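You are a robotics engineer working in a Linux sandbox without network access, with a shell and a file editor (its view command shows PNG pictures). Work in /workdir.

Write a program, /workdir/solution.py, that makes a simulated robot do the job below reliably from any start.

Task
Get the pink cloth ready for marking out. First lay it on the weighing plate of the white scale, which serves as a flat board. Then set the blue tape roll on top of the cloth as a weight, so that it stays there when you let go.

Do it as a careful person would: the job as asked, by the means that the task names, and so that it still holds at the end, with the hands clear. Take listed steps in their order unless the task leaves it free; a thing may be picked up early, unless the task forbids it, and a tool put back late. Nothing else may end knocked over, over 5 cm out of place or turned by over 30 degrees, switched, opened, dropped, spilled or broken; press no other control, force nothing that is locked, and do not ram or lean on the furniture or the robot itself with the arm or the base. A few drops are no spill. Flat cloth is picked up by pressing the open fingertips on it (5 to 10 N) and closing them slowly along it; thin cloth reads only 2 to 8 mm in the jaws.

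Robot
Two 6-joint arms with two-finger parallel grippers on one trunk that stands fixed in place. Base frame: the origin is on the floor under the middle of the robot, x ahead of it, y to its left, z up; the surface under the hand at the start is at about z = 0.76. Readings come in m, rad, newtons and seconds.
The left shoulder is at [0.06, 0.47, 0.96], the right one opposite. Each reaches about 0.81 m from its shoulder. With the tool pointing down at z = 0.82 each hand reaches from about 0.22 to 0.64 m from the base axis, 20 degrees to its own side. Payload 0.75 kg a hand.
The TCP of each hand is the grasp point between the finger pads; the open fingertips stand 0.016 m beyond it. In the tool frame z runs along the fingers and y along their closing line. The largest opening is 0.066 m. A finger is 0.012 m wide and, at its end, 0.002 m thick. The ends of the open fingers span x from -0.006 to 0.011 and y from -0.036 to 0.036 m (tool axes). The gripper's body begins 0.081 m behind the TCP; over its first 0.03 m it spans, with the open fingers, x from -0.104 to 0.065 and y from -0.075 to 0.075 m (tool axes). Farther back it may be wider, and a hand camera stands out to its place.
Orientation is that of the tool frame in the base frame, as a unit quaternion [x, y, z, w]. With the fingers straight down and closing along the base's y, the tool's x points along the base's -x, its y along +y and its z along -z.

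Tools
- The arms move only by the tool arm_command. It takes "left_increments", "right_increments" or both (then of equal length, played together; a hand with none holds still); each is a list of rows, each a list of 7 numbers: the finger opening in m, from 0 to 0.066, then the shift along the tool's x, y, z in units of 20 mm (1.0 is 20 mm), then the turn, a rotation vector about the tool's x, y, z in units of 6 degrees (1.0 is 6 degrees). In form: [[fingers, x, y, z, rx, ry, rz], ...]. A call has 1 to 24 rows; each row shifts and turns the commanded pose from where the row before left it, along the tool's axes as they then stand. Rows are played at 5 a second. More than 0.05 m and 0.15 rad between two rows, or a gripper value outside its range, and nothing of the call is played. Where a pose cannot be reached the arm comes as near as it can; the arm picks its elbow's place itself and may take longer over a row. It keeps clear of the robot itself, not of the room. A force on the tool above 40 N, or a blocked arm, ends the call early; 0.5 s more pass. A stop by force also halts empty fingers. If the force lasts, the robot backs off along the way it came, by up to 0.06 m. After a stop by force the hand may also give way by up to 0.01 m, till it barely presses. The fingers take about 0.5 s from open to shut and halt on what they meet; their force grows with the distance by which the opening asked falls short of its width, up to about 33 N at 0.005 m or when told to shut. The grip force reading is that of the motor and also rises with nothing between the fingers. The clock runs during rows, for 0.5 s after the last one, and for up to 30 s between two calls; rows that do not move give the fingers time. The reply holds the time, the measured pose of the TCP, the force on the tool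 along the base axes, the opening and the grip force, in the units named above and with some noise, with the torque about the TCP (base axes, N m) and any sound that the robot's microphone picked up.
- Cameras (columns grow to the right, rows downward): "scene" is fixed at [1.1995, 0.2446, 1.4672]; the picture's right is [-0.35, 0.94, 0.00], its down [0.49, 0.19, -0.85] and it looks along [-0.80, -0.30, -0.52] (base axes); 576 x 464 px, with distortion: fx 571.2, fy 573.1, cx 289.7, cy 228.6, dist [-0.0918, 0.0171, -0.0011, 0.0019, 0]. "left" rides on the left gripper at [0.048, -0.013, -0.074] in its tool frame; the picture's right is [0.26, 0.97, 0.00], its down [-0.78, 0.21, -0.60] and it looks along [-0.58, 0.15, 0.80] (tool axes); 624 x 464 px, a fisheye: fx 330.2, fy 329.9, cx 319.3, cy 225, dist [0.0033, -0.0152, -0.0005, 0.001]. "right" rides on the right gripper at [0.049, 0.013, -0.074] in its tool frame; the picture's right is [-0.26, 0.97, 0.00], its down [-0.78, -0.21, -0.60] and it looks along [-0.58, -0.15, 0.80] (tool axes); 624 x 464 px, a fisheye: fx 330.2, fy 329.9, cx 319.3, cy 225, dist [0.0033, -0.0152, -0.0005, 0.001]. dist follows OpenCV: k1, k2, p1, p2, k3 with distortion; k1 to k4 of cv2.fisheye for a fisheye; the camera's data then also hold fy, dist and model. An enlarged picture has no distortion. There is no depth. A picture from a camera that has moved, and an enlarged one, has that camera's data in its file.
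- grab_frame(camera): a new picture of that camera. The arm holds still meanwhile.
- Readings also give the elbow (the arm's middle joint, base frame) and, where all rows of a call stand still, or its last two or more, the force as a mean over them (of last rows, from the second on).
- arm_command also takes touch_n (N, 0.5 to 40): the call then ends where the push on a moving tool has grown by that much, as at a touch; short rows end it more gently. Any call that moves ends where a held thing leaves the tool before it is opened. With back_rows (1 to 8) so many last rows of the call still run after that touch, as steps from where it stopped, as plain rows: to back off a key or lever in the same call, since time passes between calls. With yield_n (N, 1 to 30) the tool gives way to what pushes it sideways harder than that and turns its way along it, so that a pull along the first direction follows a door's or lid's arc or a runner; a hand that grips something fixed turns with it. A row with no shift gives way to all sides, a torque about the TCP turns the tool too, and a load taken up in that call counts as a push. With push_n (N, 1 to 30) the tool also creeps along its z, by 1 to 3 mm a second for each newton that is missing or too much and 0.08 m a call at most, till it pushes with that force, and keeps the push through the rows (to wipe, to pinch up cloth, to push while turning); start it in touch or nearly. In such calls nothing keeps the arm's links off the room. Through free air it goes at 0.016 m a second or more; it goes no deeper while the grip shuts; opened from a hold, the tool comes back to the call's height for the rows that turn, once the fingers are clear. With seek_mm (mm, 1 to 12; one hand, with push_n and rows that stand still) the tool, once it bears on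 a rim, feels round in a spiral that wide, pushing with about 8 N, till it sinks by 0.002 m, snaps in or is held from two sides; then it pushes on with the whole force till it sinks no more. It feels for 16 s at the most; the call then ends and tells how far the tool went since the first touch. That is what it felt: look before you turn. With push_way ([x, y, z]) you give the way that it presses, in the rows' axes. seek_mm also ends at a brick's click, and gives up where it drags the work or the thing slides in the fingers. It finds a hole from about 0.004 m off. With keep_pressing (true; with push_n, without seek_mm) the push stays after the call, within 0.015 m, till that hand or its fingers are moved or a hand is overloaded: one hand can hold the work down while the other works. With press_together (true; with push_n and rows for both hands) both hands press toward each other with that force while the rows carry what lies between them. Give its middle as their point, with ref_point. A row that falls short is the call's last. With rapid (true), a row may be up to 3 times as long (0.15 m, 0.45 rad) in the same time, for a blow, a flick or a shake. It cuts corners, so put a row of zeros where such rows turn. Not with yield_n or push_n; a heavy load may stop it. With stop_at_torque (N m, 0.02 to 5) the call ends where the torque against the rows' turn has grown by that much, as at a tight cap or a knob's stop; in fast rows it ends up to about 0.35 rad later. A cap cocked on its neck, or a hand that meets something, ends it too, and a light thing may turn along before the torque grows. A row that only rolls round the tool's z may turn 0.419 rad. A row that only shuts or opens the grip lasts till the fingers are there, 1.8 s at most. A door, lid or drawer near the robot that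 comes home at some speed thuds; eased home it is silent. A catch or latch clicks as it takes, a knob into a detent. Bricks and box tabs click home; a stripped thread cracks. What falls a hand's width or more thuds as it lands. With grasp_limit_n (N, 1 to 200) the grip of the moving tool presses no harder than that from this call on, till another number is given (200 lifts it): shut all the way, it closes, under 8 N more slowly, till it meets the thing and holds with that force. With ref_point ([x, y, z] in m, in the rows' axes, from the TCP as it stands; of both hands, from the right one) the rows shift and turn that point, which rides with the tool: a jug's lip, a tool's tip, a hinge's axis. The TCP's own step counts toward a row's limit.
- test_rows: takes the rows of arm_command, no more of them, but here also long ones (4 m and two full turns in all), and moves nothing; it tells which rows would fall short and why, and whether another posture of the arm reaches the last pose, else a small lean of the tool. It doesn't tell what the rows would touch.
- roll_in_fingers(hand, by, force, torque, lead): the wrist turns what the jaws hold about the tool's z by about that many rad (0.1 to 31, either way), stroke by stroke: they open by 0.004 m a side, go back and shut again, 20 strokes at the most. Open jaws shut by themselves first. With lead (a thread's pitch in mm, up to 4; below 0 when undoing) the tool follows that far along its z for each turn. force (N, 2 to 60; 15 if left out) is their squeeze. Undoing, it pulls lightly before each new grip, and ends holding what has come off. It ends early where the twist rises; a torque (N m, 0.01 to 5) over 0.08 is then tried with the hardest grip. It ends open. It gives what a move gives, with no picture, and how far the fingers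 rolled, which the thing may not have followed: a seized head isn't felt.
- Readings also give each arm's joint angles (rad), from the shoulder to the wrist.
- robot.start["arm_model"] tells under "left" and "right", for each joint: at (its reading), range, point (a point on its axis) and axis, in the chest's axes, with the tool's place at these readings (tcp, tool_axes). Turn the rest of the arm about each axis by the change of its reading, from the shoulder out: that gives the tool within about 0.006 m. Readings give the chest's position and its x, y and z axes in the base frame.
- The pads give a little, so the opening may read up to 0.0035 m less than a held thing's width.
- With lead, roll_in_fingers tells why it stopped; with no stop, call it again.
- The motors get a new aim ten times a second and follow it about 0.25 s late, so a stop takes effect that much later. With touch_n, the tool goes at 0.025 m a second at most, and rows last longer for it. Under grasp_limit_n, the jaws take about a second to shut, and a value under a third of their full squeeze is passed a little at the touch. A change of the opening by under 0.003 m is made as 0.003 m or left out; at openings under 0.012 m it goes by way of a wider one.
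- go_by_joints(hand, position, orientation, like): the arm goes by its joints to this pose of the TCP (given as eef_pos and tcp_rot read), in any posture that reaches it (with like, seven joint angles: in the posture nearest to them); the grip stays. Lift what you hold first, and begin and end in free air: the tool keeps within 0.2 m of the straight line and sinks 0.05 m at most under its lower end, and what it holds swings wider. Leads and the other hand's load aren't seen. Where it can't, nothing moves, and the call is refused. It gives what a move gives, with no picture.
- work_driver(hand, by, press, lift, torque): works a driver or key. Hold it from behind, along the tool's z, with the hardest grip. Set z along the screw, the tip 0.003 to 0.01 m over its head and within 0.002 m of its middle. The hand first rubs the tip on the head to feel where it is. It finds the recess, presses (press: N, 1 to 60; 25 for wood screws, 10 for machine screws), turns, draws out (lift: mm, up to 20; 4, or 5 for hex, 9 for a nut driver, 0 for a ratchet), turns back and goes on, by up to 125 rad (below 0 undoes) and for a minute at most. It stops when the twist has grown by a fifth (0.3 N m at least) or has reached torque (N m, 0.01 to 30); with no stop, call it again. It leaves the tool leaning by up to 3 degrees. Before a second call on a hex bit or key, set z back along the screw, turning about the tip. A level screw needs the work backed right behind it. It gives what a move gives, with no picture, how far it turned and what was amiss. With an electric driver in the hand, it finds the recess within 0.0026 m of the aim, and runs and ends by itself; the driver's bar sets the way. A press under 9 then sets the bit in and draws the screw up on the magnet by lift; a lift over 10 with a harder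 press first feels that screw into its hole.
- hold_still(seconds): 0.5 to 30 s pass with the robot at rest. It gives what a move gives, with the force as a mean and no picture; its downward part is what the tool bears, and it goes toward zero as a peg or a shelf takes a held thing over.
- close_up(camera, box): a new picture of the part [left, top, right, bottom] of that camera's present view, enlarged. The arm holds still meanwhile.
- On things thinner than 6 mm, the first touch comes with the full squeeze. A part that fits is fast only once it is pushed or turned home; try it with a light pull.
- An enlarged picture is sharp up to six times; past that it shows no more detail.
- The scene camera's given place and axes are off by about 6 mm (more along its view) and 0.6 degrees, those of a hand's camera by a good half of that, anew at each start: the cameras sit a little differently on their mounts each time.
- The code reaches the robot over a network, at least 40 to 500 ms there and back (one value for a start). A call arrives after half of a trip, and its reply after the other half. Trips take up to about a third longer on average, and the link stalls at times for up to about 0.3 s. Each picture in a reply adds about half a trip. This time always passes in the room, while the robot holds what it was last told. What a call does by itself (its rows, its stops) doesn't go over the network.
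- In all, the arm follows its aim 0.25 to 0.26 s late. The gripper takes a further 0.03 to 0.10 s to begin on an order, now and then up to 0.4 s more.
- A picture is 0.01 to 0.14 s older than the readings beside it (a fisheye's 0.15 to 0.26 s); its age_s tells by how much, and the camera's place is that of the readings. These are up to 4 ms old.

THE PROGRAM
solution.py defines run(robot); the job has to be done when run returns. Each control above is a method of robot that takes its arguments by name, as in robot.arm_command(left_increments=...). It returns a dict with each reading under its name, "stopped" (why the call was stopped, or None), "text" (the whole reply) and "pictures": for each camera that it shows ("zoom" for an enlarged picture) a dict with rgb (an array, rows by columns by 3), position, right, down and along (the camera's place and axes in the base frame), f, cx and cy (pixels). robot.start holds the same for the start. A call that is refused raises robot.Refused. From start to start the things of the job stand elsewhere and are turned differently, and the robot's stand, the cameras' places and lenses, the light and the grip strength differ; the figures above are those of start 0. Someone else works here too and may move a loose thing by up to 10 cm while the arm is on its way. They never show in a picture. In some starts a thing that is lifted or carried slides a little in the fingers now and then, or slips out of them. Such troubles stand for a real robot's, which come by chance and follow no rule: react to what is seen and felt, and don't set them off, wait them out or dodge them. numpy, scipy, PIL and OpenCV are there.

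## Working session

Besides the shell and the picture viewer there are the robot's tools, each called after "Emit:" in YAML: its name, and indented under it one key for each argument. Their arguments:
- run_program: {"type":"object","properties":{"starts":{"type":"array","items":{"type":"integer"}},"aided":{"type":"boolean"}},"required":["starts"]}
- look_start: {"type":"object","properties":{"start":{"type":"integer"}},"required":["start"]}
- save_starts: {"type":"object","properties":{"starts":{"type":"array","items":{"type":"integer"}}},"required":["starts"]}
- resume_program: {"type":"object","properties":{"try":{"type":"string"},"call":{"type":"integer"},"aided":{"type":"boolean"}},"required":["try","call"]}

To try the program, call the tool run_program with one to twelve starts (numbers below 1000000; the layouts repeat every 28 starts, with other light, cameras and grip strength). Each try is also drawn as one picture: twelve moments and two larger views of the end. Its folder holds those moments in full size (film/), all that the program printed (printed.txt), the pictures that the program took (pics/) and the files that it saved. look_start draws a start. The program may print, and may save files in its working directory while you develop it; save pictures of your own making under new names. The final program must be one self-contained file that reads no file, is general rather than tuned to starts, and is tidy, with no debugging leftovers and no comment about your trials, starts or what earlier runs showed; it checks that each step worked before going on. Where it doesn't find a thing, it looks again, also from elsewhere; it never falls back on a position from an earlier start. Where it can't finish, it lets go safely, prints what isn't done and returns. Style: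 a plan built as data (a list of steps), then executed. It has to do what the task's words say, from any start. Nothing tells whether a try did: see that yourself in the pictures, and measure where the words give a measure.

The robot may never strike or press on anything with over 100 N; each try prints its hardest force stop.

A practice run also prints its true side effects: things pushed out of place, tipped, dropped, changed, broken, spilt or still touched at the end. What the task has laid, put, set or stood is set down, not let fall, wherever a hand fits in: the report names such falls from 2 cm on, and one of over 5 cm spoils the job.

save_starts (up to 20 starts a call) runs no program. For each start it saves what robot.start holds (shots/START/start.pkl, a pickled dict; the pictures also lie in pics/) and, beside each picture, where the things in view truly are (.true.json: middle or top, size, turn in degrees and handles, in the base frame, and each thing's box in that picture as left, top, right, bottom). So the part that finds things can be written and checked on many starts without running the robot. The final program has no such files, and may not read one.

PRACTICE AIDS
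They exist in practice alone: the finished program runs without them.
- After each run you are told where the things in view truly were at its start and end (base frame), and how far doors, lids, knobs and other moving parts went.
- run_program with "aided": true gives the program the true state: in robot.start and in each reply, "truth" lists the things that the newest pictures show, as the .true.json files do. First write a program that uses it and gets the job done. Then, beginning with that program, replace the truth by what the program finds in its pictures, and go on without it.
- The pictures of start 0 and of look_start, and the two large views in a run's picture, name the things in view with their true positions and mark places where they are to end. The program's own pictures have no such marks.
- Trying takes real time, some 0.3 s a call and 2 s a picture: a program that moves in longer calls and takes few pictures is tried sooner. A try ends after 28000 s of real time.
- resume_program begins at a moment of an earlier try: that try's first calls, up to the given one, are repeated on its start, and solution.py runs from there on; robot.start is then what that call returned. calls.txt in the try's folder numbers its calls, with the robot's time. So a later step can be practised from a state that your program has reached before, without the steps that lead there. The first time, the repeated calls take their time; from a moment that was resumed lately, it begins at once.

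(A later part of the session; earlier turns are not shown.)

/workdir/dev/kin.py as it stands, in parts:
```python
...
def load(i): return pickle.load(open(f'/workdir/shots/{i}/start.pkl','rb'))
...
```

```bash
cd /workdir && ls -la . dev runs && cat dev/p0_head.py dev/p1_vision.py
```

```text
.:
total 40
drwxr-xr-x  8 agent agent 4096 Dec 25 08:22 .
drwxr-xr-x 22 root  root  4096 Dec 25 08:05 ..
drwxr-xr-x  2 agent agent 4096 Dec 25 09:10 dev
drwxr-xr-x  2 agent agent 4096 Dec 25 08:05 pics
drwxr-xr-x 13 agent agent 4096 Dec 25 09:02 runs
drwxr-xr-x 30 agent agent 4096 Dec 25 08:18 shots
-rw-r--r--  1 agent agent 5028 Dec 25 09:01 solution.py
drwxr-xr-x  3 agent agent 4096 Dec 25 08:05 start0
drwxr-xr-x  2 agent agent 4096 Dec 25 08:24 viz

dev:
total 96
drwxr-xr-x 2 agent agent  4096 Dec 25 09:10 .
drwxr-xr-x 8 agent agent  4096 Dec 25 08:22 ..
-rw-r--r-- 1 agent agent  2449 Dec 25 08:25 cam.py
-rw-r--r-- 1 agent agent  1352 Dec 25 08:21 e1.py
-rw-r--r-- 1 agent agent  1292 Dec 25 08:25 e2.py
-rw-r--r-- 1 agent agent   995 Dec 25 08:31 e3.py
-rw-r--r-- 1 agent agent  1165 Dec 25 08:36 e4.py
-rw-r--r-- 1 agent agent  3801 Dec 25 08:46 e5.py
-rw-r--r-- 1 agent agent  2478 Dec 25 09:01 e6.py
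-rw-r--r-- 1 agent agent  1072 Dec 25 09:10 ev1.py
-rw-r--r-- 1 agent agent  1054 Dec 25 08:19 kin.py
-rw-r--r-- 1 agent agent  2373 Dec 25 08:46 lib0.py
-rw-r--r-- 1 agent agent   586 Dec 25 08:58 mlog.py
-rw-r--r-- 1 agent agent   678 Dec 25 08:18 montage.py
-rw-r--r-- 1 agent agent   313 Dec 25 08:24 mp.py
-rw-r--r-- 1 agent agent   715 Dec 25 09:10 p0_head.py
-rw-r--r-- 1 agent agent 12846 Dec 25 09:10 p1_vision.py
-rw-r--r-- 1 agent agent   177 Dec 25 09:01 quiet.py
-rw-r--r-- 1 agent agent   396 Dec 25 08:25 t1.py
-rw-r--r-- 1 agent agent  1290 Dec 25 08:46 t2.py
-rw-r--r-- 1 agent agent  1480 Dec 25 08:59 t3.py

runs:
total 52
drwxr-xr-x 13 agent agent 4096 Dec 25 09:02 .
drwxr-xr-x  8 agent agent 4096 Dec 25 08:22 ..
drwxr-xr-x  4 agent agent 4096 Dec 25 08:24 003_start0
drwxr-xr-x  4 agent agent 4096 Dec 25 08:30 004_start0
drwxr-xr-x  4 agent agent 4096 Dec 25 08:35 005_start0
drwxr-xr-x  4 agent agent 4096 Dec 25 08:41 006_start0
drwxr-xr-x  4 agent agent 4096 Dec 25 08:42 006_start1
drwxr-xr-x  4 agent agent 4096 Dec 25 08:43 006_start27
drwxr-xr-x  4 agent agent 4096 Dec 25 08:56 007_start0
drwxr-xr-x  4 agent agent 4096 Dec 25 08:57 007_start12
drwxr-xr-x  4 agent agent 4096 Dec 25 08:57 007_start2
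drwxr-xr-x  4 agent agent 4096 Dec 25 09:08 008_start12
drwxr-xr-x  4 agent agent 4096 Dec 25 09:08 008_start2
"""Lay the pink cloth on the scale's weighing plate, then weigh it down with the tape roll."""
from dataclasses import dataclass
from typing import Callable

import cv2
import numpy as np
from scipy.optimize import least_squares
from scipy.spatial.transform import Rotation

UP = np.array([0.0, 0.0, 1.0])

# The things of the job (m). The scale's own x runs from its display to its far end.
BENCH_Z = 0.76
PLATE_Z = BENCH_Z + 0.018
SCALE_HALF = np.array([0.110, 0.085])
SCALE_CORNER = 0.018
PLATE_MIDDLE = np.array([0.018, 0.0])
BUTTON_MIDDLE = np.array([-0.086, -0.055])
ROLL_RADIUS, ROLL_CORE, ROLL_HOLE, ROLL_HEIGHT = 0.056, 0.0415, 0.038, 0.025
SEARCH_AREA = ((0.12, 0.72), (-0.60, 0.60))
SEARCH_CELL = 0.003


# ---------------------------------------------------------------- pictures

def turned(angle):
    """The matrix of a turn in the plane."""
    return np.array([[np.cos(angle), -np.sin(angle)], [np.sin(angle), np.cos(angle)]])


def at_height(xy, z):
    xy = np.asarray(xy, float)[..., :2]
    return np.concatenate([xy, np.full(xy.shape[:-1] + (1,), z)], axis=-1)


def spokes(count):
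    """Unit vectors spread evenly round a circle."""
    angles = np.linspace(0, 2 * np.pi, count, endpoint=False)
    return np.stack([np.cos(angles), np.sin(angles)], axis=-1)


def disc(radius):
    return cv2.getStructuringElement(cv2.MORPH_ELLIPSE, (2 * radius + 1, 2 * radius + 1))


GRID = np.stack(np.meshgrid(*(np.arange(*span, SEARCH_CELL) for span in SEARCH_AREA),
                            indexing="ij"), axis=-1)


class View:
    """A picture, split into colour layers, and the camera that took it.

    The camera's given pose is a little off. `error` (a shift, and a turn about the TCP or
    about the fixed camera itself) holds the best estimate of that, `doubt` its likely size.
    """

    def __init__(self, picture, tcp=None):
        self.lens = {key: picture[key] for key in ("f", "fy", "cx", "cy", "dist", "model")}
        self.position = np.array(picture["position"], float)
        axes = np.array([picture[key] for key in ("right", "down", "along")], float).T
        self.axes = Rotation.from_matrix(axes).as_matrix()
        self.pivot = self.position if tcp is None else np.array(tcp, float)
        self.doubt = np.repeat([0.005, 0.008] if tcp is None else [0.005, 0.045], 3)
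        self.error = np.zeros(6)

        rgb = cv2.GaussianBlur(picture["rgb"].astype(np.float32), (0, 0), 0.8) + 4
        grey = rgb.mean(axis=2)
        red, blue = np.log(rgb[..., 0] / rgb[..., 1]), np.log(rgb[..., 2] / rgb[..., 1])
        neutral = (abs(red) < 0.17) & (abs(blue) < 0.2) & (rgb.max(axis=2) < 254)
        neutral &= grey >= 0.6 * np.percentile(grey[neutral], 95)
        red, blue = red - np.median(red[neutral]), blue - np.median(blue[neutral])
        grey /= np.percentile(grey[neutral], 75)
        is_pink = (red > 0.1) & (blue > 0.07) & (abs(red - blue - 0.07) < 0.11) & (grey > 0.22)
        is_blue = (blue > 0.2) & (blue - red > 0.38) & (grey > 0.1)
        self.pink = cv2.morphologyEx(is_pink.astype(np.float32), cv2.MORPH_OPEN, disc(1))
        self.blue = cv2.GaussianBlur(is_blue.astype(np.float32), (0, 0), 1.0)
        self.light = np.log(grey)
        # Broad dark patches are the robot or the picture's rim: nothing is known behind them.
        dark = ((grey < 0.36) & ~is_blue & ~is_pink).astype(np.float32)
        dark = cv2.morphologyEx(dark, cv2.MORPH_OPEN, disc(7 if tcp is None else 11))
        self.seen = 1 - cv2.dilate(dark, disc(3))

    def eye(self):
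        """Where the camera is, by the best estimate."""
        turn = Rotation.from_rotvec(self.error[3:])
        return self.pivot + self.error[:3] + turn.apply(self.position - self.pivot)

    def project(self, points, error=None):
        """The pixels of points given in the base frame."""
        error = self.error if error is None else error
        turn = Rotation.from_rotvec(error[3:]).as_matrix()
        local = ((points - self.pivot - error[:3]) @ turn + self.pivot - self.position) @ self.axes
        x, y, z = np.moveaxis(local, -1, 0)
        k = self.lens["dist"]
        angle = np.arctan2(np.hypot(x, y), z)
        if self.lens["model"] == "fisheye":
            bent = angle * np.polyval([k[3], k[2], k[1], k[0], 1], angle ** 2)
            gain = bent / np.maximum(np.hypot(x, y), 1e-9)
            u, v = x * gain, y * gain
            widest = 1.4
        else:
            x, y = x / np.maximum(z, 1e-3), y / np.maximum(z, 1e-3)
            r2 = x * x + y * y
            gain = np.polyval([k[4], k[1], k[0], 1], r2)
            u = x * gain + 2 * k[2] * x * y + k[3] * (r2 + 2 * x * x)
            v = y * gain + 2 * k[3] * x * y + k[2] * (r2 + 2 * y * y)
            widest = 0.9
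        pixels = np.stack([self.lens["f"] * u + self.lens["cx"],
                           self.lens["fy"] * v + self.lens["cy"]], axis=-1)
        return np.where((angle < widest)[..., None], pixels, -1000.0)

    def sample(self, points, *layers):
        """The layers' values at a 2-D array of points; 0 outside the picture."""
        pixels = self.project(points).astype(np.float32)
        return [cv2.remap(layer, pixels, None, cv2.INTER_LINEAR) for layer in layers]


def fit_outline(view, layer, usable, least_step, outline, guess, doubt, ranges):
    """Fit a thing's pose, and the camera's error, to the edges where `layer` falls off.

    outline(pose) gives points on the thing's outline and the ways outward from them. Edges
    are sought within each of `ranges` in turn. Returns the pose and the share of the
    outline that the picture bears out, and updates view.error.
    """
    pose = np.array(guess, float)
    prior = np.concatenate([np.zeros(6), pose])
    spread = np.concatenate([view.doubt, doubt])
    share = 0.0
    for reach in ranges:
        points, outward = outline(pose)
        offsets = np.linspace(-1.3 * reach, 1.3 * reach, 53)
        lines = points[:, None] + offsets[:, None] * outward[:, None]
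        values, valid = view.sample(lines, layer, usable)
        gap = max(1, round(0.0015 / (offsets[1] - offsets[0])))
        steps = np.zeros_like(values)
        steps[:, gap:-gap] = values[:, :-2 * gap] - values[:, 2 * gap:]
        steps[cv2.erode(valid, np.ones((1, 2 * gap + 1))) < 0.9] = 0
        best = np.argmax(steps * (1 - (offsets / offsets[-1]) ** 2 / 2), axis=1)
        found = np.flatnonzero(steps[np.arange(len(best)), best] > least_step)
        if len(found) < 12:
            return pose, 0.0
        edges = view.project(lines[found, best[found]])
        tangent = np.cross(outward[found], UP) * 0.001
        along = view.project(points[found] + tangent) - view.project(points[found] - tangent)
        normals = along[:, ::-1] * [1, -1] / (np.linalg.norm(along, axis=1)[:, None] + 1e-9)

        def misses(state):
            pixels = view.project(outline(state[6:])[0][found], state[:6])
            return np.sum((pixels - edges) * normals, axis=1)

        per_metre = view.lens["f"] / np.linalg.norm(points.mean(axis=0) - view.position)
        slack = max(1.0, reach * per_metre / 5)

        def residuals(state):
            miss = misses(state) / slack
            return np.concatenate([np.sign(miss) * np.sqrt(np.log1p(miss ** 2)) * 0.7,
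                                   (state - prior) / spread])

        state = least_squares(residuals, np.concatenate([view.error, pose]), x_scale=spread,
                              max_nfev=25).x
        view.error, pose = state[:6], state[6:]
        share = np.sum(abs(misses(state)) < 2 * slack) / len(points)
    return pose, share


# ---------------------------------------------------------------- the scale

@dataclass
class Scale:
    middle: np.ndarray
    yaw: float

    def place(self, local):
        return self.middle + local @ turned(self.yaw).T

    def plate(self):
        return self.place(PLATE_MIDDLE)

    def beyond(self, points):
        """How far points lie outside the scale's top; below 0 inside."""
        over = abs((points[..., :2] - self.middle) @ turned(self.yaw)) - SCALE_HALF
        return np.linalg.norm(np.maximum(over, 0), axis=-1) + np.minimum(over.max(axis=-1), 0)


def scale_rim():
    """Points on the rim of the scale's top and their outward normals, in its own frame."""
    straight = SCALE_HALF - SCALE_CORNER
    points, normals = [], []
    for normal in spokes(4).round():
        along = normal[::-1] * straight
        count = round(abs(along).sum() / 0.004)
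        points += [normal * SCALE_HALF + part * along for part in np.linspace(-1, 1, count)]
        normals += [normal] * count
    return np.array(points), np.array(normals)


RIM_POINTS, RIM_NORMALS = scale_rim()


def search_scale(view):
    """The likeliest place of a bright rectangle of the scale's size with its dark button."""
    light, seen, pink, blue = view.sample(at_height(GRID, PLATE_Z),
                                          view.light, view.seen, view.pink, view.blue)
    free = cv2.erode(((seen > 0.9) & (pink + blue < 0.1)).astype(np.float32), disc(1))
    slope = np.stack(np.gradient(cv2.GaussianBlur(light, (0, 0), 0.7)), axis=-1)
    slope *= (free / np.sqrt(np.sum(slope ** 2, axis=-1) + 0.03 ** 2))[..., None]
    hollow = cv2.morphologyEx(cv2.GaussianBlur(light, (0, 0), 1.5), cv2.MORPH_BLACKHAT, disc(5))
    pad = 50
    button = np.pad(cv2.dilate(np.clip(hollow / 0.6, 0, 1) * cv2.erode(free, disc(3)), disc(2)), pad)

    def shifted(layer, offset):
        i, j = np.round(offset / SEARCH_CELL).astype(int) + pad
        return layer[i:i + GRID.shape[0], j:j + GRID.shape[1]]

    best_score, best = -np.inf, None
    for yaw in np.radians(np.arange(0, 180, 4)):
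        turn = turned(yaw)
        rim = np.zeros(GRID.shape[:2], np.float32)
        for normal in spokes(4).round():
            falling = np.clip(-slope @ (turn @ normal).astype(np.float32), 0, 1) ** 2
            falling = np.pad(cv2.GaussianBlur(cv2.dilate(falling, disc(1)), (0, 0), 1.0), pad)
            side = RIM_POINTS[RIM_NORMALS @ normal > 0.5][::2]
            rim += sum(shifted(falling, turn @ point) for point in side) / (4 * len(side))
        for facing in (yaw, yaw - np.pi):
            score = rim + 0.3 * shifted(button, turned(facing) @ BUTTON_MIDDLE)
            cell = np.unravel_index(score.argmax(), score.shape)
            if score[cell] > best_score:
                best_score, best = score[cell], Scale(GRID[cell], facing)
    return best, best_score


def fit_scale(view, guess, doubt, ranges):
    """Fit the scale's rim from a guess. Returns the scale and the share of its rim seen."""
    def outline(pose):
        turn = turned(pose[2]).T
        return at_height(pose[:2] + RIM_POINTS @ turn, PLATE_Z), at_height(RIM_NORMALS @ turn, 0)

    usable = view.seen * (cv2.dilate(view.pink + view.blue, disc(3)) < 0.1)
    pose, share = fit_outline(view, view.light, usable, 0.035, outline,
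                              [*guess.middle, guess.yaw], doubt, ranges)
    return Scale(pose[:2], pose[2]), share


def find_scale(view):
    guess, score = search_scale(view)
    scale, share = fit_scale(view, guess, (0.05, 0.05, 0.3), (0.012, 0.008, 0.005, 0.004))
    return scale, score, share


# ---------------------------------------------------------------- the tape roll

@dataclass
class Roll:
    top: np.ndarray
    tilt: float


def search_roll(view, top_z):
    """The likeliest place of a blue ring of the roll's size."""
    blue, seen = view.sample(at_height(GRID, top_z), view.blue, view.seen)
    steps = np.arange(-20, 21) * SEARCH_CELL
    radius = np.hypot(*np.meshgrid(steps, steps))
    band = ((radius > ROLL_CORE) & (radius < ROLL_RADIUS)).astype(np.float32)
    hole = (radius < ROLL_HOLE).astype(np.float32)
    score = (cv2.filter2D(blue - 0.5 * seen * (1 - blue), -1, band / band.sum())
             - cv2.filter2D(blue, -1, hole / hole.sum()))
    cell = np.unravel_index(score.argmax(), score.shape)
    return at_height(GRID[cell], top_z), score[cell]


def fit_roll(view, guess, doubt, ranges):
    """Fit the blue ring's outline from a guess at the middle of its top face."""
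    ways = at_height(spokes(72), 0)
    facing = ways @ (view.eye() - guess) > ROLL_RADIUS
    rim = ways * ROLL_RADIUS - facing[:, None] * ROLL_HEIGHT * UP
    shape, outward = np.vstack([rim, ways * ROLL_CORE]), np.vstack([ways, -ways])

    def outline(pose):
        turn = Rotation.from_rotvec([*pose[3:], 0]).as_matrix().T
        return pose[:3] + shape @ turn, outward @ turn

    pose, share = fit_outline(view, view.blue, view.seen, 0.25, outline, [*guess, 0, 0],
                              doubt, ranges)
    return Roll(pose[:3], np.hypot(*pose[3:])), share


# ---------------------------------------------------------------- the cloth

@dataclass
class Cloth:
    middle: np.ndarray
    cover: np.ndarray
    whole: bool


def find_cloth(view, z):
    """The largest pink patch, seen on the level z: its middle and the grid points it covers."""
    pink, seen = view.sample(at_height(GRID, z), view.pink, view.seen)
    pink = cv2.morphologyEx((pink > 0.5).astype(np.uint8), cv2.MORPH_CLOSE, disc(2))
    outlines = cv2.findContours(pink, cv2.RETR_EXTERNAL, cv2.CHAIN_APPROX_NONE)[0]
    if not outlines:
        return None
    patch = cv2.drawContours(np.zeros_like(pink), [max(outlines, key=cv2.contourArea)], 0, 1, -1)
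    if patch.sum() * SEARCH_CELL ** 2 < 0.002:
        return None
    border = cv2.dilate(patch, disc(2)) > patch
    return Cloth(GRID[patch > 0].mean(axis=0), GRID[patch > 0], seen[border].mean() > 0.8)
```

```bash
cd /workdir && cat dev/lib0.py dev/e5.py dev/quiet.py dev/kin.py dev/ev1.py dev/mlog.py dev/mp.py dev/montage.py dev/cam.py
```

```text
import numpy as np, cv2, pickle
from scipy.spatial.transform import Rotation as Rot
np.set_printoptions(precision=4,suppress=True,linewidth=200)
SH={'left':np.array([.06,.47,.96]),'right':np.array([.06,-.47,.96])}
DOWN=np.diag([-1.,1,-1])
def ori(yaw,lean):
    return Rot.from_euler('z',yaw).as_matrix()@Rot.from_euler('y',-lean).as_matrix()@DOWN
class Bot:
    def __init__(s,robot):
        s.r=robot; s.last=robot.start; s.log=[]
        s.cmd={h:s.pose(h) for h in SH}; s.grip={h:s.last[h+'_grip_width'] for h in SH}
        s.watch=['pink cloth']; s.truth={}; s.note(robot.start,'start')
    def note(s,rep,tag):
        if 'left_eef_pos' in rep: s.last=rep
        tr=rep.get('truth')
        if tr:
            for t in (tr['things'] if isinstance(tr,dict) else tr): s.truth[t['name']]=t
        s.log.append((tag,rep))
        return rep
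    def pose(s,h): return np.array(s.last[h+'_eef_pos']),Rot.from_quat(s.last[h+'_tcp_rot']).as_matrix()
    def rows(s,h,p,R,grip,step,n=None):
        p0,R0=s.cmd[h]; rv=Rot.from_matrix(R0.T@R).as_rotvec()
        n=n or max(1,int(np.ceil(max(np.linalg.norm(p-p0)/step,np.linalg.norm(rv)/0.12))))
        out=[]
        for i in range(n):
            Ri=R0@Rot.from_rotvec(rv*i/n).as_matrix()
            out.append([grip,*map(float,Ri.T@(p-p0)/n/0.02),*map(float,np.degrees(rv/n)/6)])
        return out
    def move(s,h,p,R=None,grip=None,step=0.03,n=None,tag='',**kw):
        p=np.array(p,float); R=s.cmd[h][1] if R is None else R
        grip=s.grip[h] if grip is None else grip
        rows=s.rows(h,p,R,grip,step,n)
        for i in range(0,len(rows),24):
            rep=s.note(s.r.arm_command(**{h+'_increments':rows[i:i+24]},**kw),tag)
            if rep['stopped']: break
        s.cmd[h]=(p,R); s.grip[h]=grip
        if rep['stopped']: s.cmd[h]=s.pose(h)
        pm,Rm=s.pose(h)
        print(f"{tag:10s} t={rep['clock']:.1f} {h} p={pm} err={np.round((pm-p)*1000,1)} F={rep[h+'_wrist_force']} w={rep[h+'_grip_width']} ff={rep[h+'_finger_force']} stop={rep['stopped']}")
        return rep
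    def look(s,*cams,tag='look'):
        for c in cams: rep=s.note(s.r.grab_frame(camera=c),tag+':'+c)
        for n in s.watch:
            if n in s.truth: print('   ',tag,{k:v for k,v in s.truth[n].items() if k not in ('box','size','name')})
        return rep
    def save(s): pickle.dump(s.log,open('log.pkl','wb'))
BODY=np.array([[x,y,z] for x in (-.104,.065) for y in (-.075,.075) for z in (-.081,-.111)])
def az(h,p): return np.arctan2(p[1]-SH[h][1],p[0]-SH[h][0])
def best_yaw(h,spot,lean,off):
    best=(9e9,None)
    for d in np.radians(np.arange(-100,101,4)):
        R=ori(az(h,spot)+d,lean); p=spot-R@off
        reach=np.linalg.norm(p-0.2*R[:,2]-SH[h]); B=p+BODY@R.T
        clear=np.maximum(B[:,0]-0.19,B[:,2]-0.84).min()
        cost=max(0,reach-0.52)**2*1000+max(0,reach-0.57)*1000+max(0,0.03-clear)*100+0.3*d*d
        if cost<best[0]: best=(cost,az(h,spot)+d,reach,clear)
    return best
def choose(a,b,offs):
    o=[]
    for h in SH:
        for lean in np.radians(np.arange(0,39,2)):
            for off in offs:
                A,B=best_yaw(h,a,lean,np.array(off)),best_yaw(h,b,lean,np.array(off))
                o.append((A[0]+B[0]+8*lean**2+.3*(A[1]-B[1])**2,h,lean,off,A,B))
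    r=min(o,key=lambda t:t[0]); print(r[0],r[1],np.degrees(r[2]),r[3],np.array(r[4]),np.array(r[5])); return r[1],r[2],np.array(r[3]),r[4][1],r[5][1]
PARK={'left':([0.30,0.36,1.0],-0.4),'right':([0.30,-0.36,1.0],0.4)}
def run(robot):
    b=Bot(robot); b.watch=[]
    Z=np.array([0,0,1.])
    def park(h): b.move(h,PARK[h][0],ori(PARK[h][1],0),tag='park')
    def show(*cams):
        b.look(*cams,'scene'); t=b.truth['pink cloth']; k=b.truth['masking tape']; pan=np.array(b.truth['kitchen scale pan']['top'])
        print('      cloth',np.array(t['centre'])-pan,t['top_z'],t['lies_open'],'tape',np.array(k['centre'])-pan,k['tilt'],k['foot_top_z'])
    def touch(h,tag):
        p=b.cmd[h][0].copy(); lag=b.pose(h)[0][2]-p[2]
        for i in range(14):
            p=p-0.005*Z; b.move(h,p,n=1,tag=tag)
            if b.pose(h)[0][2]-p[2]>lag+0.006: break
    park('left'); park('right'); show()
    c=np.array(b.truth['pink cloth']['centre']); pan=np.array(b.truth['kitchen scale pan']['top']); c[2]=0.76
    h,lean,off,y0,y1=choose(c,pan,[(0,0,0.016)])
    R=ori(y0,lean); g=c-R@off
    b.move(h,g+0.10*Z-0.03*R[:,2],R,tag='above'); show(h)
    b.move(h,g+0.015*Z,R,step=0.012,tag='down'); touch(h,'touch')
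    for w in (0.05,0.035,0.02): b.move(h,b.cmd[h][0],grip=w,n=1,tag='shut')
    b.move(h,b.cmd[h][0],grip=0.0,n=2,tag='shut')
    b.move(h,g+0.035*Z,R,step=0.01,tag='up')
    for s in (0.03,0.04,0.05,0.06):
        b.move(h,g+0.035*Z-[s,0,0],R,step=0.004,tag='draw'); show()
    b.move(h,g+0.10*Z-[0.06,0,0],R,step=0.01,tag='lift'); show(h)
    R=ori(y1,lean); g=pan-R@off
    b.move(h,g+0.07*Z,R,step=0.02,tag='over'); show(h)
    b.move(h,g+0.005*Z,R,step=0.008,tag='lower'); show(h)
    for w in (0.02,0.035,0.05,0.066): b.move(h,b.cmd[h][0],grip=w,n=1,tag='open')
    show(h)
    b.move(h,g+0.12*Z,R,step=0.012,tag='up'); show(h)
    c=np.array(b.truth['pink cloth']['centre']); t=np.array(b.truth['masking tape']['centre']); t[2]=0.76; c[2]=0.78
    h0=h
    h,lean,off,y0,y1=choose(t,c,[(0,0.047,0.016),(0,-0.047,0.016)])
    if h!=h0: park(h0)
    R=ori(y0,lean); off=np.array([0.011 if lean>0 else 0,off[1],0.016]); g=t-R@[0,off[1],0]+Z*((R@off)@-Z+0.003)
    b.move(h,g+0.10*Z-0.03*R[:,2],R,tag='above'); show(h)
    b.move(h,g+0.045*Z,R,step=0.012,grip=0.055,tag='pre'); show(h)
    err=b.pose(h)[0]-b.cmd[h][0]
    b.move(h,g-err,R,step=0.008,tag='down'); show(h)
    for w in (0.04,0.028): b.move(h,b.cmd[h][0],grip=w,n=1,tag='shut')
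    b.move(h,b.cmd[h][0],grip=0.0,n=2,tag='shut'); show(h)
    b.move(h,g+0.085*Z,R,step=0.01,tag='lift'); show(h)
    R=ori(y1,lean); g=c-R@[0,off[1],0]+Z*((R@off)@-Z+0.003)
    b.move(h,g+0.06*Z,R,step=0.015,tag='over'); show(h)
    b.move(h,g+0.02*Z,R,step=0.008,tag='lower'); show(h)
    touch(h,'touch'); show(h)
    b.move(h,b.cmd[h][0],grip=0.04,n=2,tag='open'); show(h)
    b.move(h,g+0.10*Z,R,step=0.01,tag='up'); show(h)
    park(h); show()
    b.save()

def _quiet(run0=run):
    import contextlib
    def run(robot):
        with open('trace.txt','w') as f, contextlib.redirect_stdout(f): run0(robot)
    return run
run=_quiet()
import numpy as np, pickle, json
from scipy.spatial.transform import Rotation as Rot
def load(i): return pickle.load(open(f'/workdir/shots/{i}/start.pkl','rb'))
def truth(i):
    T={}
    for c in ('scene','left','right'):
        for t in json.load(open(f'/workdir/shots/{i}/pics/000_{c}.true.json'))['things']: T.setdefault(t['name'],t)
    return T
if __name__=='__main__':
    m=load(0)['arm_model']['right']
    P=np.array(m['point'])
    print(np.linalg.norm(P[3]-P[1]),np.linalg.norm(P[5]-P[3]),np.linalg.norm(np.array(m['tcp'])-P[5]))
    L=np.array([.06,.47]);R=np.array([.06,-.47])
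    for i in range(28):
        T=truth(i)
        c=np.array(T['pink cloth']['centre'][:2]);p=np.array(T['kitchen scale pan']['top'][:2]);t=np.array(T['masking tape']['centre'][:2])
        n=np.linalg.norm
        print(i,'L: cloth %.3f pan %.3f tape %.3f | R: cloth %.3f pan %.3f tape %.3f'%(n(c-L),n(p-L),n(t-L),n(c-R),n(p-R),n(t-R)), ' best cloth %.3f best tape %.3f'%(min(max(n(c-L),n(p-L)),max(n(c-R),n(p-R))),min(max(n(t-L),n(p-L)),max(n(t-R),n(p-R)))))
import sys,time,pickle; sys.path.insert(0,'/workdir/dev')
exec(open('/workdir/dev/p0_head.py').read()+open('/workdir/dev/p1_vision.py').read())
from kin import truth,load
np.set_printoptions(precision=1,suppress=True,linewidth=200,floatmode='fixed',sign='+')
for c in ('scene','left'):
  for i in range(28):
    s=load(i); T=truth(i); t0=time.time()
    v=View(s['pictures'][c],None if c=='scene' else s[c+'_eef_pos'])
    sc,score,share=find_scale(v); t1=time.time()
    e=v.error.copy()
    out=f"{c[0]}{i:2d} scale {(sc.middle-T['kitchen scale']['centre'][:2])*1000} yaw {np.degrees(sc.yaw):+.1f} s {score:.2f} {share:.2f}"
    if c!='scene': out+=f" dz {e[2]*1000:+.0f} rot {np.degrees(e[3:5])}"
    cl=find_cloth(v,0.785)
    if cl: out+=f" | cloth {(cl.middle-T['pink cloth']['centre'][:2])*1000} {int(cl.whole)}"
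    v.error=np.zeros(6)
    g,sc2=search_roll(v,0.785); r,sh=fit_roll(v,g,(.05,.05,.001,.005,.005),(.012,.008,.005,.004))
    if sc2>0.2: out+=f" | roll {(r.top[:2]-T['masking tape']['centre'][:2])*1000} {sc2:.2f} {sh:.2f}"
    print(out)
print(t1-t0)
import sys,pickle,cv2; sys.path.insert(0,'/workdir/dev')
from montage import montage
ims=[]
for d in sys.argv[3:]:
    prev=''
    for tag,r in pickle.load(open(d+'/log.pkl','rb')):
        if not tag.startswith('look'): prev=tag; continue
        for c,p in r['pictures'].items():
            if c!='scene' and prev in sys.argv[1].split(','):
                im=cv2.resize(p['rgb'][:,:,::-1],None,fx=.6,fy=.6,interpolation=cv2.INTER_AREA); cv2.putText(im,d[-7:]+' '+prev+' '+c,(5,18),0,0.5,(0,255,255),1); ims.append(im)
cv2.imwrite('/workdir/viz/a.png',montage(ims,int(sys.argv[2])))
import sys,cv2,os
sys.path.insert(0,'/workdir/dev')
from montage import montage
out=sys.argv[1]; d=sys.argv[2]; cols=int(sys.argv[3]); ims=[]
for n in sys.argv[4:]:
    im=cv2.imread(os.path.join(d,'pics',n+'.png')); cv2.putText(im,n,(5,25),0,0.7,(0,255,255),2); ims.append(im)
cv2.imwrite(out,montage(ims,cols))
import pickle,sys,cv2,numpy as np
def load(i): return pickle.load(open(f'/workdir/shots/{i}/start.pkl','rb'))
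def montage(ims,cols):
    h=max(i.shape[0] for i in ims); w=max(i.shape[1] for i in ims)
    rows=(len(ims)+cols-1)//cols
    M=np.zeros((rows*h,cols*w,3),np.uint8)
    for k,i in enumerate(ims):
        M[k//cols*h:k//cols*h+i.shape[0],k%cols*w:k%cols*w+i.shape[1]]=i
    return M
if __name__=='__main__':
    cam=sys.argv[1]; ids=list(map(int,sys.argv[3:]))
    ims=[]
    for i in ids:
        im=load(i)['pictures'][cam]['rgb'][:,:,::-1].copy()
        cv2.putText(im,str(i),(5,25),0,0.8,(0,255,255),2); ims.append(im)
    cv2.imwrite(sys.argv[2],montage(ims,3))
import numpy as np, cv2, pickle
from scipy.spatial.transform import Rotation as Rot
np.set_printoptions(precision=4,suppress=True,linewidth=200)
def axes(p):
    A=np.array([p['right'],p['down'],p['along']],float).T
    u,_,vt=np.linalg.svd(A); return u@vt
def project(p,X,pos=None,A=None):
    A=axes(p) if A is None else A; pos=np.array(p['position']) if pos is None else pos
    q=(np.asarray(X,float)-pos)@A
    d=p.get('dist'); fy=p.get('fy',p['f'])
    if p.get('model')=='fisheye':
        r=np.hypot(q[...,0],q[...,1]); t=np.arctan2(r,q[...,2])
        td=t*(1+d[0]*t**2+d[1]*t**4+d[2]*t**6+d[3]*t**8)
        x,y=q[...,0]*td/np.maximum(r,1e-9),q[...,1]*td/np.maximum(r,1e-9)
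    else:
        x,y=q[...,0]/q[...,2],q[...,1]/q[...,2]
        if d is not None:
            r2=x*x+y*y; k=1+d[0]*r2+d[1]*r2**2+d[4]*r2**3
            x,y=x*k+2*d[2]*x*y+d[3]*(r2+2*x*x),y*k+d[2]*(r2+2*y*y)+2*d[3]*x*y
    return np.stack([p['f']*x+p['cx'],fy*y+p['cy']],-1)
def rrect(c,hx,hy,r,z,n=10):
    P=[]
    for k,(sx,sy) in enumerate([(1,1),(-1,1),(-1,-1),(1,-1)]):
        a=np.linspace(0,np.pi/2,n)+k*np.pi/2
        P+=list(np.c_[c[0]+sx*(hx-r)+r*np.cos(a),c[1]+sy*(hy-r)+r*np.sin(a),np.full(n,z)])
    P=np.array(P+[P[0]]); Q=[]
    for a,b in zip(P[:-1],P[1:]):
        m=max(1,int(np.linalg.norm(b-a)/0.004)); Q+=[a+(b-a)*i/m for i in range(m)]
    return np.array(Q)
def circ(c,r,z,n=60):
    a=np.linspace(0,2*np.pi,n,endpoint=False); return np.c_[c[0]+r*np.cos(a),c[1]+r*np.sin(a),np.full(n,z)]
def draw(im,uv,col,s=1):
    for u in uv:
        if np.all(np.abs(u)<3000): cv2.circle(im,(int(round((u[0]+.5)*s-.5)),int(round((u[1]+.5)*s-.5))),1,col,-1)
def overlay(p,T,s=1):
    im=cv2.resize(p['rgb'][:,:,::-1].copy(),None,fx=s,fy=s,interpolation=cv2.INTER_CUBIC)
    if 'kitchen scale' in T:
        draw(im,project(p,rrect(T['kitchen scale']['centre'],.11,.085,.018,.778)),(0,0,255),s)
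        draw(im,project(p,rrect(T['kitchen scale pan']['top'],.073,.07,.001,.778)),(0,255,0),s)
    if 'kitchen scale tare button' in T: draw(im,project(p,circ(T['kitchen scale tare button']['centre'],.008,.781,12)),(0,255,255),s)
    if 'masking tape' in T:
        t=T['masking tape']['centre']
        draw(im,project(p,circ(t,.056,t[2]+.0125)),(0,0,255),s); draw(im,project(p,circ(t,.038,t[2]+.0125)),(0,0,255),s)
    if 'pink cloth' in T: draw(im,project(p,np.array(T['pink cloth']['corners']+[T['pink cloth']['centre']])),(0,255,255),s)
    return im
```

```bash
cd /workdir && cat shots/0/pics/000_scene.true.json | python3 -c "
import json,sys
d=json.load(sys.stdin)
print([k for k in d])
for t in d['things']: print(t)
"; python3 dev/kin.py; cat runs/007_start0/printed.txt | head -120
```

```text
['time_s', 'things']
{'name': 'pink cloth', 'centre': [0.481, -0.101, 0.778], 'corners': [[0.535, -0.098, 0.76], [0.473, -0.032, 0.761], [0.422, -0.125, 0.776], [0.472, -0.171, 0.764]], 'top_z': 0.81, 'own_corners': [[0.476, -0.095, 0.761], [0.501, -0.119, 0.761], [0.494, -0.095, 0.761], [0.465, -0.088, 0.761]], 'lies_open': 0.31, 'box': [218, 297, 288, 344]}
{'name': 'kitchen scale pan', 'top': [0.418, 0.112, 0.778], 'size': [0.146, 0.14], 'yaw': -90.0}
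{'name': 'masking tape', 'centre': [0.329, -0.172, 0.772], 'size': [0.112, 0.112, 0.025], 'yaw': -19.0, 'tilt': 0, 'foot_top_z': [0.76, 0.785], 'box': [222, 250, 277, 291]}
{'name': 'fan shell', 'centre': [0.529, -0.403, 0.824], 'size': [0.105, 0.044, 0.027], 'yaw': -71.0, 'tilt': 166, 'foot_top_z': [0.798, 0.851], 'box': [65, 263, 125, 297]}
{'name': 'fan shell', 'centre': [0.492, -0.398, 0.809], 'size': [0.105, 0.044, 0.027], 'yaw': -67.0, 'tilt': 7, 'foot_top_z': [0.79, 0.827], 'box': [86, 264, 138, 288]}
{'name': 'fan shell', 'centre': [0.401, -0.414, 0.797], 'size': [0.105, 0.044, 0.027], 'yaw': 31.0, 'tilt': 7, 'foot_top_z': [0.777, 0.818], 'box': [116, 238, 142, 270]}
{'name': 'foam tray', 'centre': [0.425, -0.425, 0.785], 'size': [0.269, 0.246, 0.018], 'yaw': -88.0, 'tilt': 7, 'foot_top_z': [0.76, 0.81], 'box': [28, 228, 203, 313]}
{'name': 'kitchen scale tare button', 'centre': [0.314, 0.057, 0.779], 'handles': [[0.314, 0.057, 0.781]], 'moves': 'slides', 'axis': [0.0, 0.0, -1.0], 'now': -0.0, 'shut_open': [0.0, 0.002], 'box': [354, 284, 363, 291]}
{'name': 'kitchen scale', 'centre': [0.4, 0.112, 0.769], 'size': [0.17, 0.22, 0.018], 'yaw': -90.0, 'tilt': 0, 'foot_top_z': [0.76, 0.778], 'box': [315, 280, 430, 374]}
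{'name': 'small button', 'centre': [0.345, -0.582, 0.782], 'size': [0.011, 0.009, 0.005], 'yaw': 15.0, 'tilt': 148, 'foot_top_z': [0.777, 0.788]}
{'name': 'small button', 'centre': [0.353, -0.588, 0.782], 'size': [0.011, 0.009, 0.005], 'yaw': 32.0, 'tilt': 173, 'foot_top_z': [0.779, 0.785]}
{'name': 'small button', 'centre': [0.325, -0.584, 0.787], 'size': [0.011, 0.009, 0.005], 'yaw': 100.0, 'tilt': 36, 'foot_top_z': [0.782, 0.792]}
{'name': 'small button', 'centre': [0.342, -0.593, 0.789], 'size': [0.011, 0.009, 0.005], 'yaw': -38.0, 'tilt': 156, 'foot_top_z': [0.784, 0.794]}
{'name': 'small button', 'centre': [0.327, -0.582, 0.783], 'size': [0.011, 0.009, 0.005], 'yaw': 53.0, 'tilt': 36, 'foot_top_z': [0.777, 0.789]}
{'name': 'small button', 'centre': [0.336, -0.585, 0.781], 'size': [0.011, 0.009, 0.005], 'yaw': -62.0, 'tilt': 155, 'foot_top_z': [0.776, 0.786]}
{'name': 'small button', 'centre': [0.304, -0.578, 0.785], 'size': [0.011, 0.009, 0.005], 'yaw': -121.0, 'tilt': 17, 'foot_top_z': [0.78, 0.789]}
0.3058173474477862 0.30005892754590724 0.19971264356569915
0 L: cloth 0.709 pan 0.506 tape 0.696 | R: cloth 0.560 pan 0.683 tape 0.401  best cloth 0.683 best tape 0.683
1 L: cloth 0.709 pan 0.496 tape 0.698 | R: cloth 0.560 pan 0.644 tape 0.384  best cloth 0.644 best tape 0.644
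2 L: cloth 0.670 pan 0.480 tape 0.612 | R: cloth 0.594 pan 0.717 tape 0.465  best cloth 0.670 best tape 0.612
3 L: cloth 0.600 pan 0.390 tape 0.573 | R: cloth 0.598 pan 0.713 tape 0.473  best cloth 0.600 best tape 0.573
4 L: cloth 0.820 pan 0.640 tape 0.793 | R: cloth 0.542 pan 0.625 tape 0.401  best cloth 0.625 best tape 0.625
5 L: cloth 0.600 pan 0.400 tape 0.613 | R: cloth 0.598 pan 0.719 tape 0.409  best cloth 0.600 best tape 0.613
6 L: cloth 0.640 pan 0.434 tape 0.605 | R: cloth 0.560 pan 0.672 tape 0.433  best cloth 0.640 best tape 0.605
7 L: cloth 0.600 pan 0.397 tape 0.561 | R: cloth 0.598 pan 0.718 tape 0.482  best cloth 0.600 best tape 0.561
8 L: cloth 0.723 pan 0.518 tape 0.736 | R: cloth 0.489 pan 0.608 tape 0.325  best cloth 0.608 best tape 0.608
9 L: cloth 0.640 pan 0.426 tape 0.679 | R: cloth 0.560 pan 0.667 tape 0.396  best cloth 0.640 best tape 0.667
10 L: cloth 0.640 pan 0.426 tape 0.616 | R: cloth 0.560 pan 0.667 tape 0.431  best cloth 0.640 best tape 0.616
11 L: cloth 0.767 pan 0.546 tape 0.680 | R: cloth 0.458 pan 0.578 tape 0.377  best cloth 0.578 best tape 0.578
12 L: cloth 0.792 pan 0.584 tape 0.722 | R: cloth 0.500 pan 0.567 tape 0.368  best cloth 0.567 best tape 0.567
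13 L: cloth 0.709 pan 0.502 tape 0.585 | R: cloth 0.560 pan 0.688 tape 0.491  best cloth 0.688 best tape 0.585
14 L: cloth 0.681 pan 0.467 tape 0.605 | R: cloth 0.523 pan 0.622 tape 0.427  best cloth 0.622 best tape 0.605
15 L: cloth 0.632 pan 0.433 tape 0.524 | R: cloth 0.630 pan 0.738 tape 0.542  best cloth 0.632 best tape 0.524
16 L: cloth 0.681 pan 0.469 tape 0.681 | R: cloth 0.523 pan 0.624 tape 0.344  best cloth 0.624 best tape 0.624
17 L: cloth 0.681 pan 0.472 tape 0.645 | R: cloth 0.523 pan 0.659 tape 0.411  best cloth 0.659 best tape 0.645
18 L: cloth 0.709 pan 0.497 tape 0.636 | R: cloth 0.560 pan 0.645 tape 0.440  best cloth 0.645 best tape 0.636
19 L: cloth 0.640 pan 0.435 tape 0.617 | R: cloth 0.560 pan 0.673 tape 0.408  best cloth 0.640 best tape 0.617
20 L: cloth 0.640 pan 0.435 tape 0.626 | R: cloth 0.560 pan 0.673 tape 0.397  best cloth 0.640 best tape 0.626
21 L: cloth 0.632 pan 0.445 tape 0.586 | R: cloth 0.630 pan 0.765 tape 0.507  best cloth 0.632 best tape 0.586
22 L: cloth 0.640 pan 0.428 tape 0.559 | R: cloth 0.560 pan 0.668 tape 0.465  best cloth 0.640 best tape 0.559
23 L: cloth 0.681 pan 0.478 tape 0.571 | R: cloth 0.523 pan 0.652 tape 0.472  best cloth 0.652 best tape 0.571
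24 L: cloth 0.723 pan 0.517 tape 0.723 | R: cloth 0.489 pan 0.585 tape 0.349  best cloth 0.585 best tape 0.585
25 L: cloth 0.750 pan 0.572 tape 0.677 | R: cloth 0.528 pan 0.610 tape 0.414  best cloth 0.610 best tape 0.610
26 L: cloth 0.632 pan 0.429 tape 0.546 | R: cloth 0.630 pan 0.736 tape 0.531  best cloth 0.632 best tape 0.546
27 L: cloth 0.709 pan 0.507 tape 0.699 | R: cloth 0.560 pan 0.653 tape 0.388  best cloth 0.653 best tape 0.653
```

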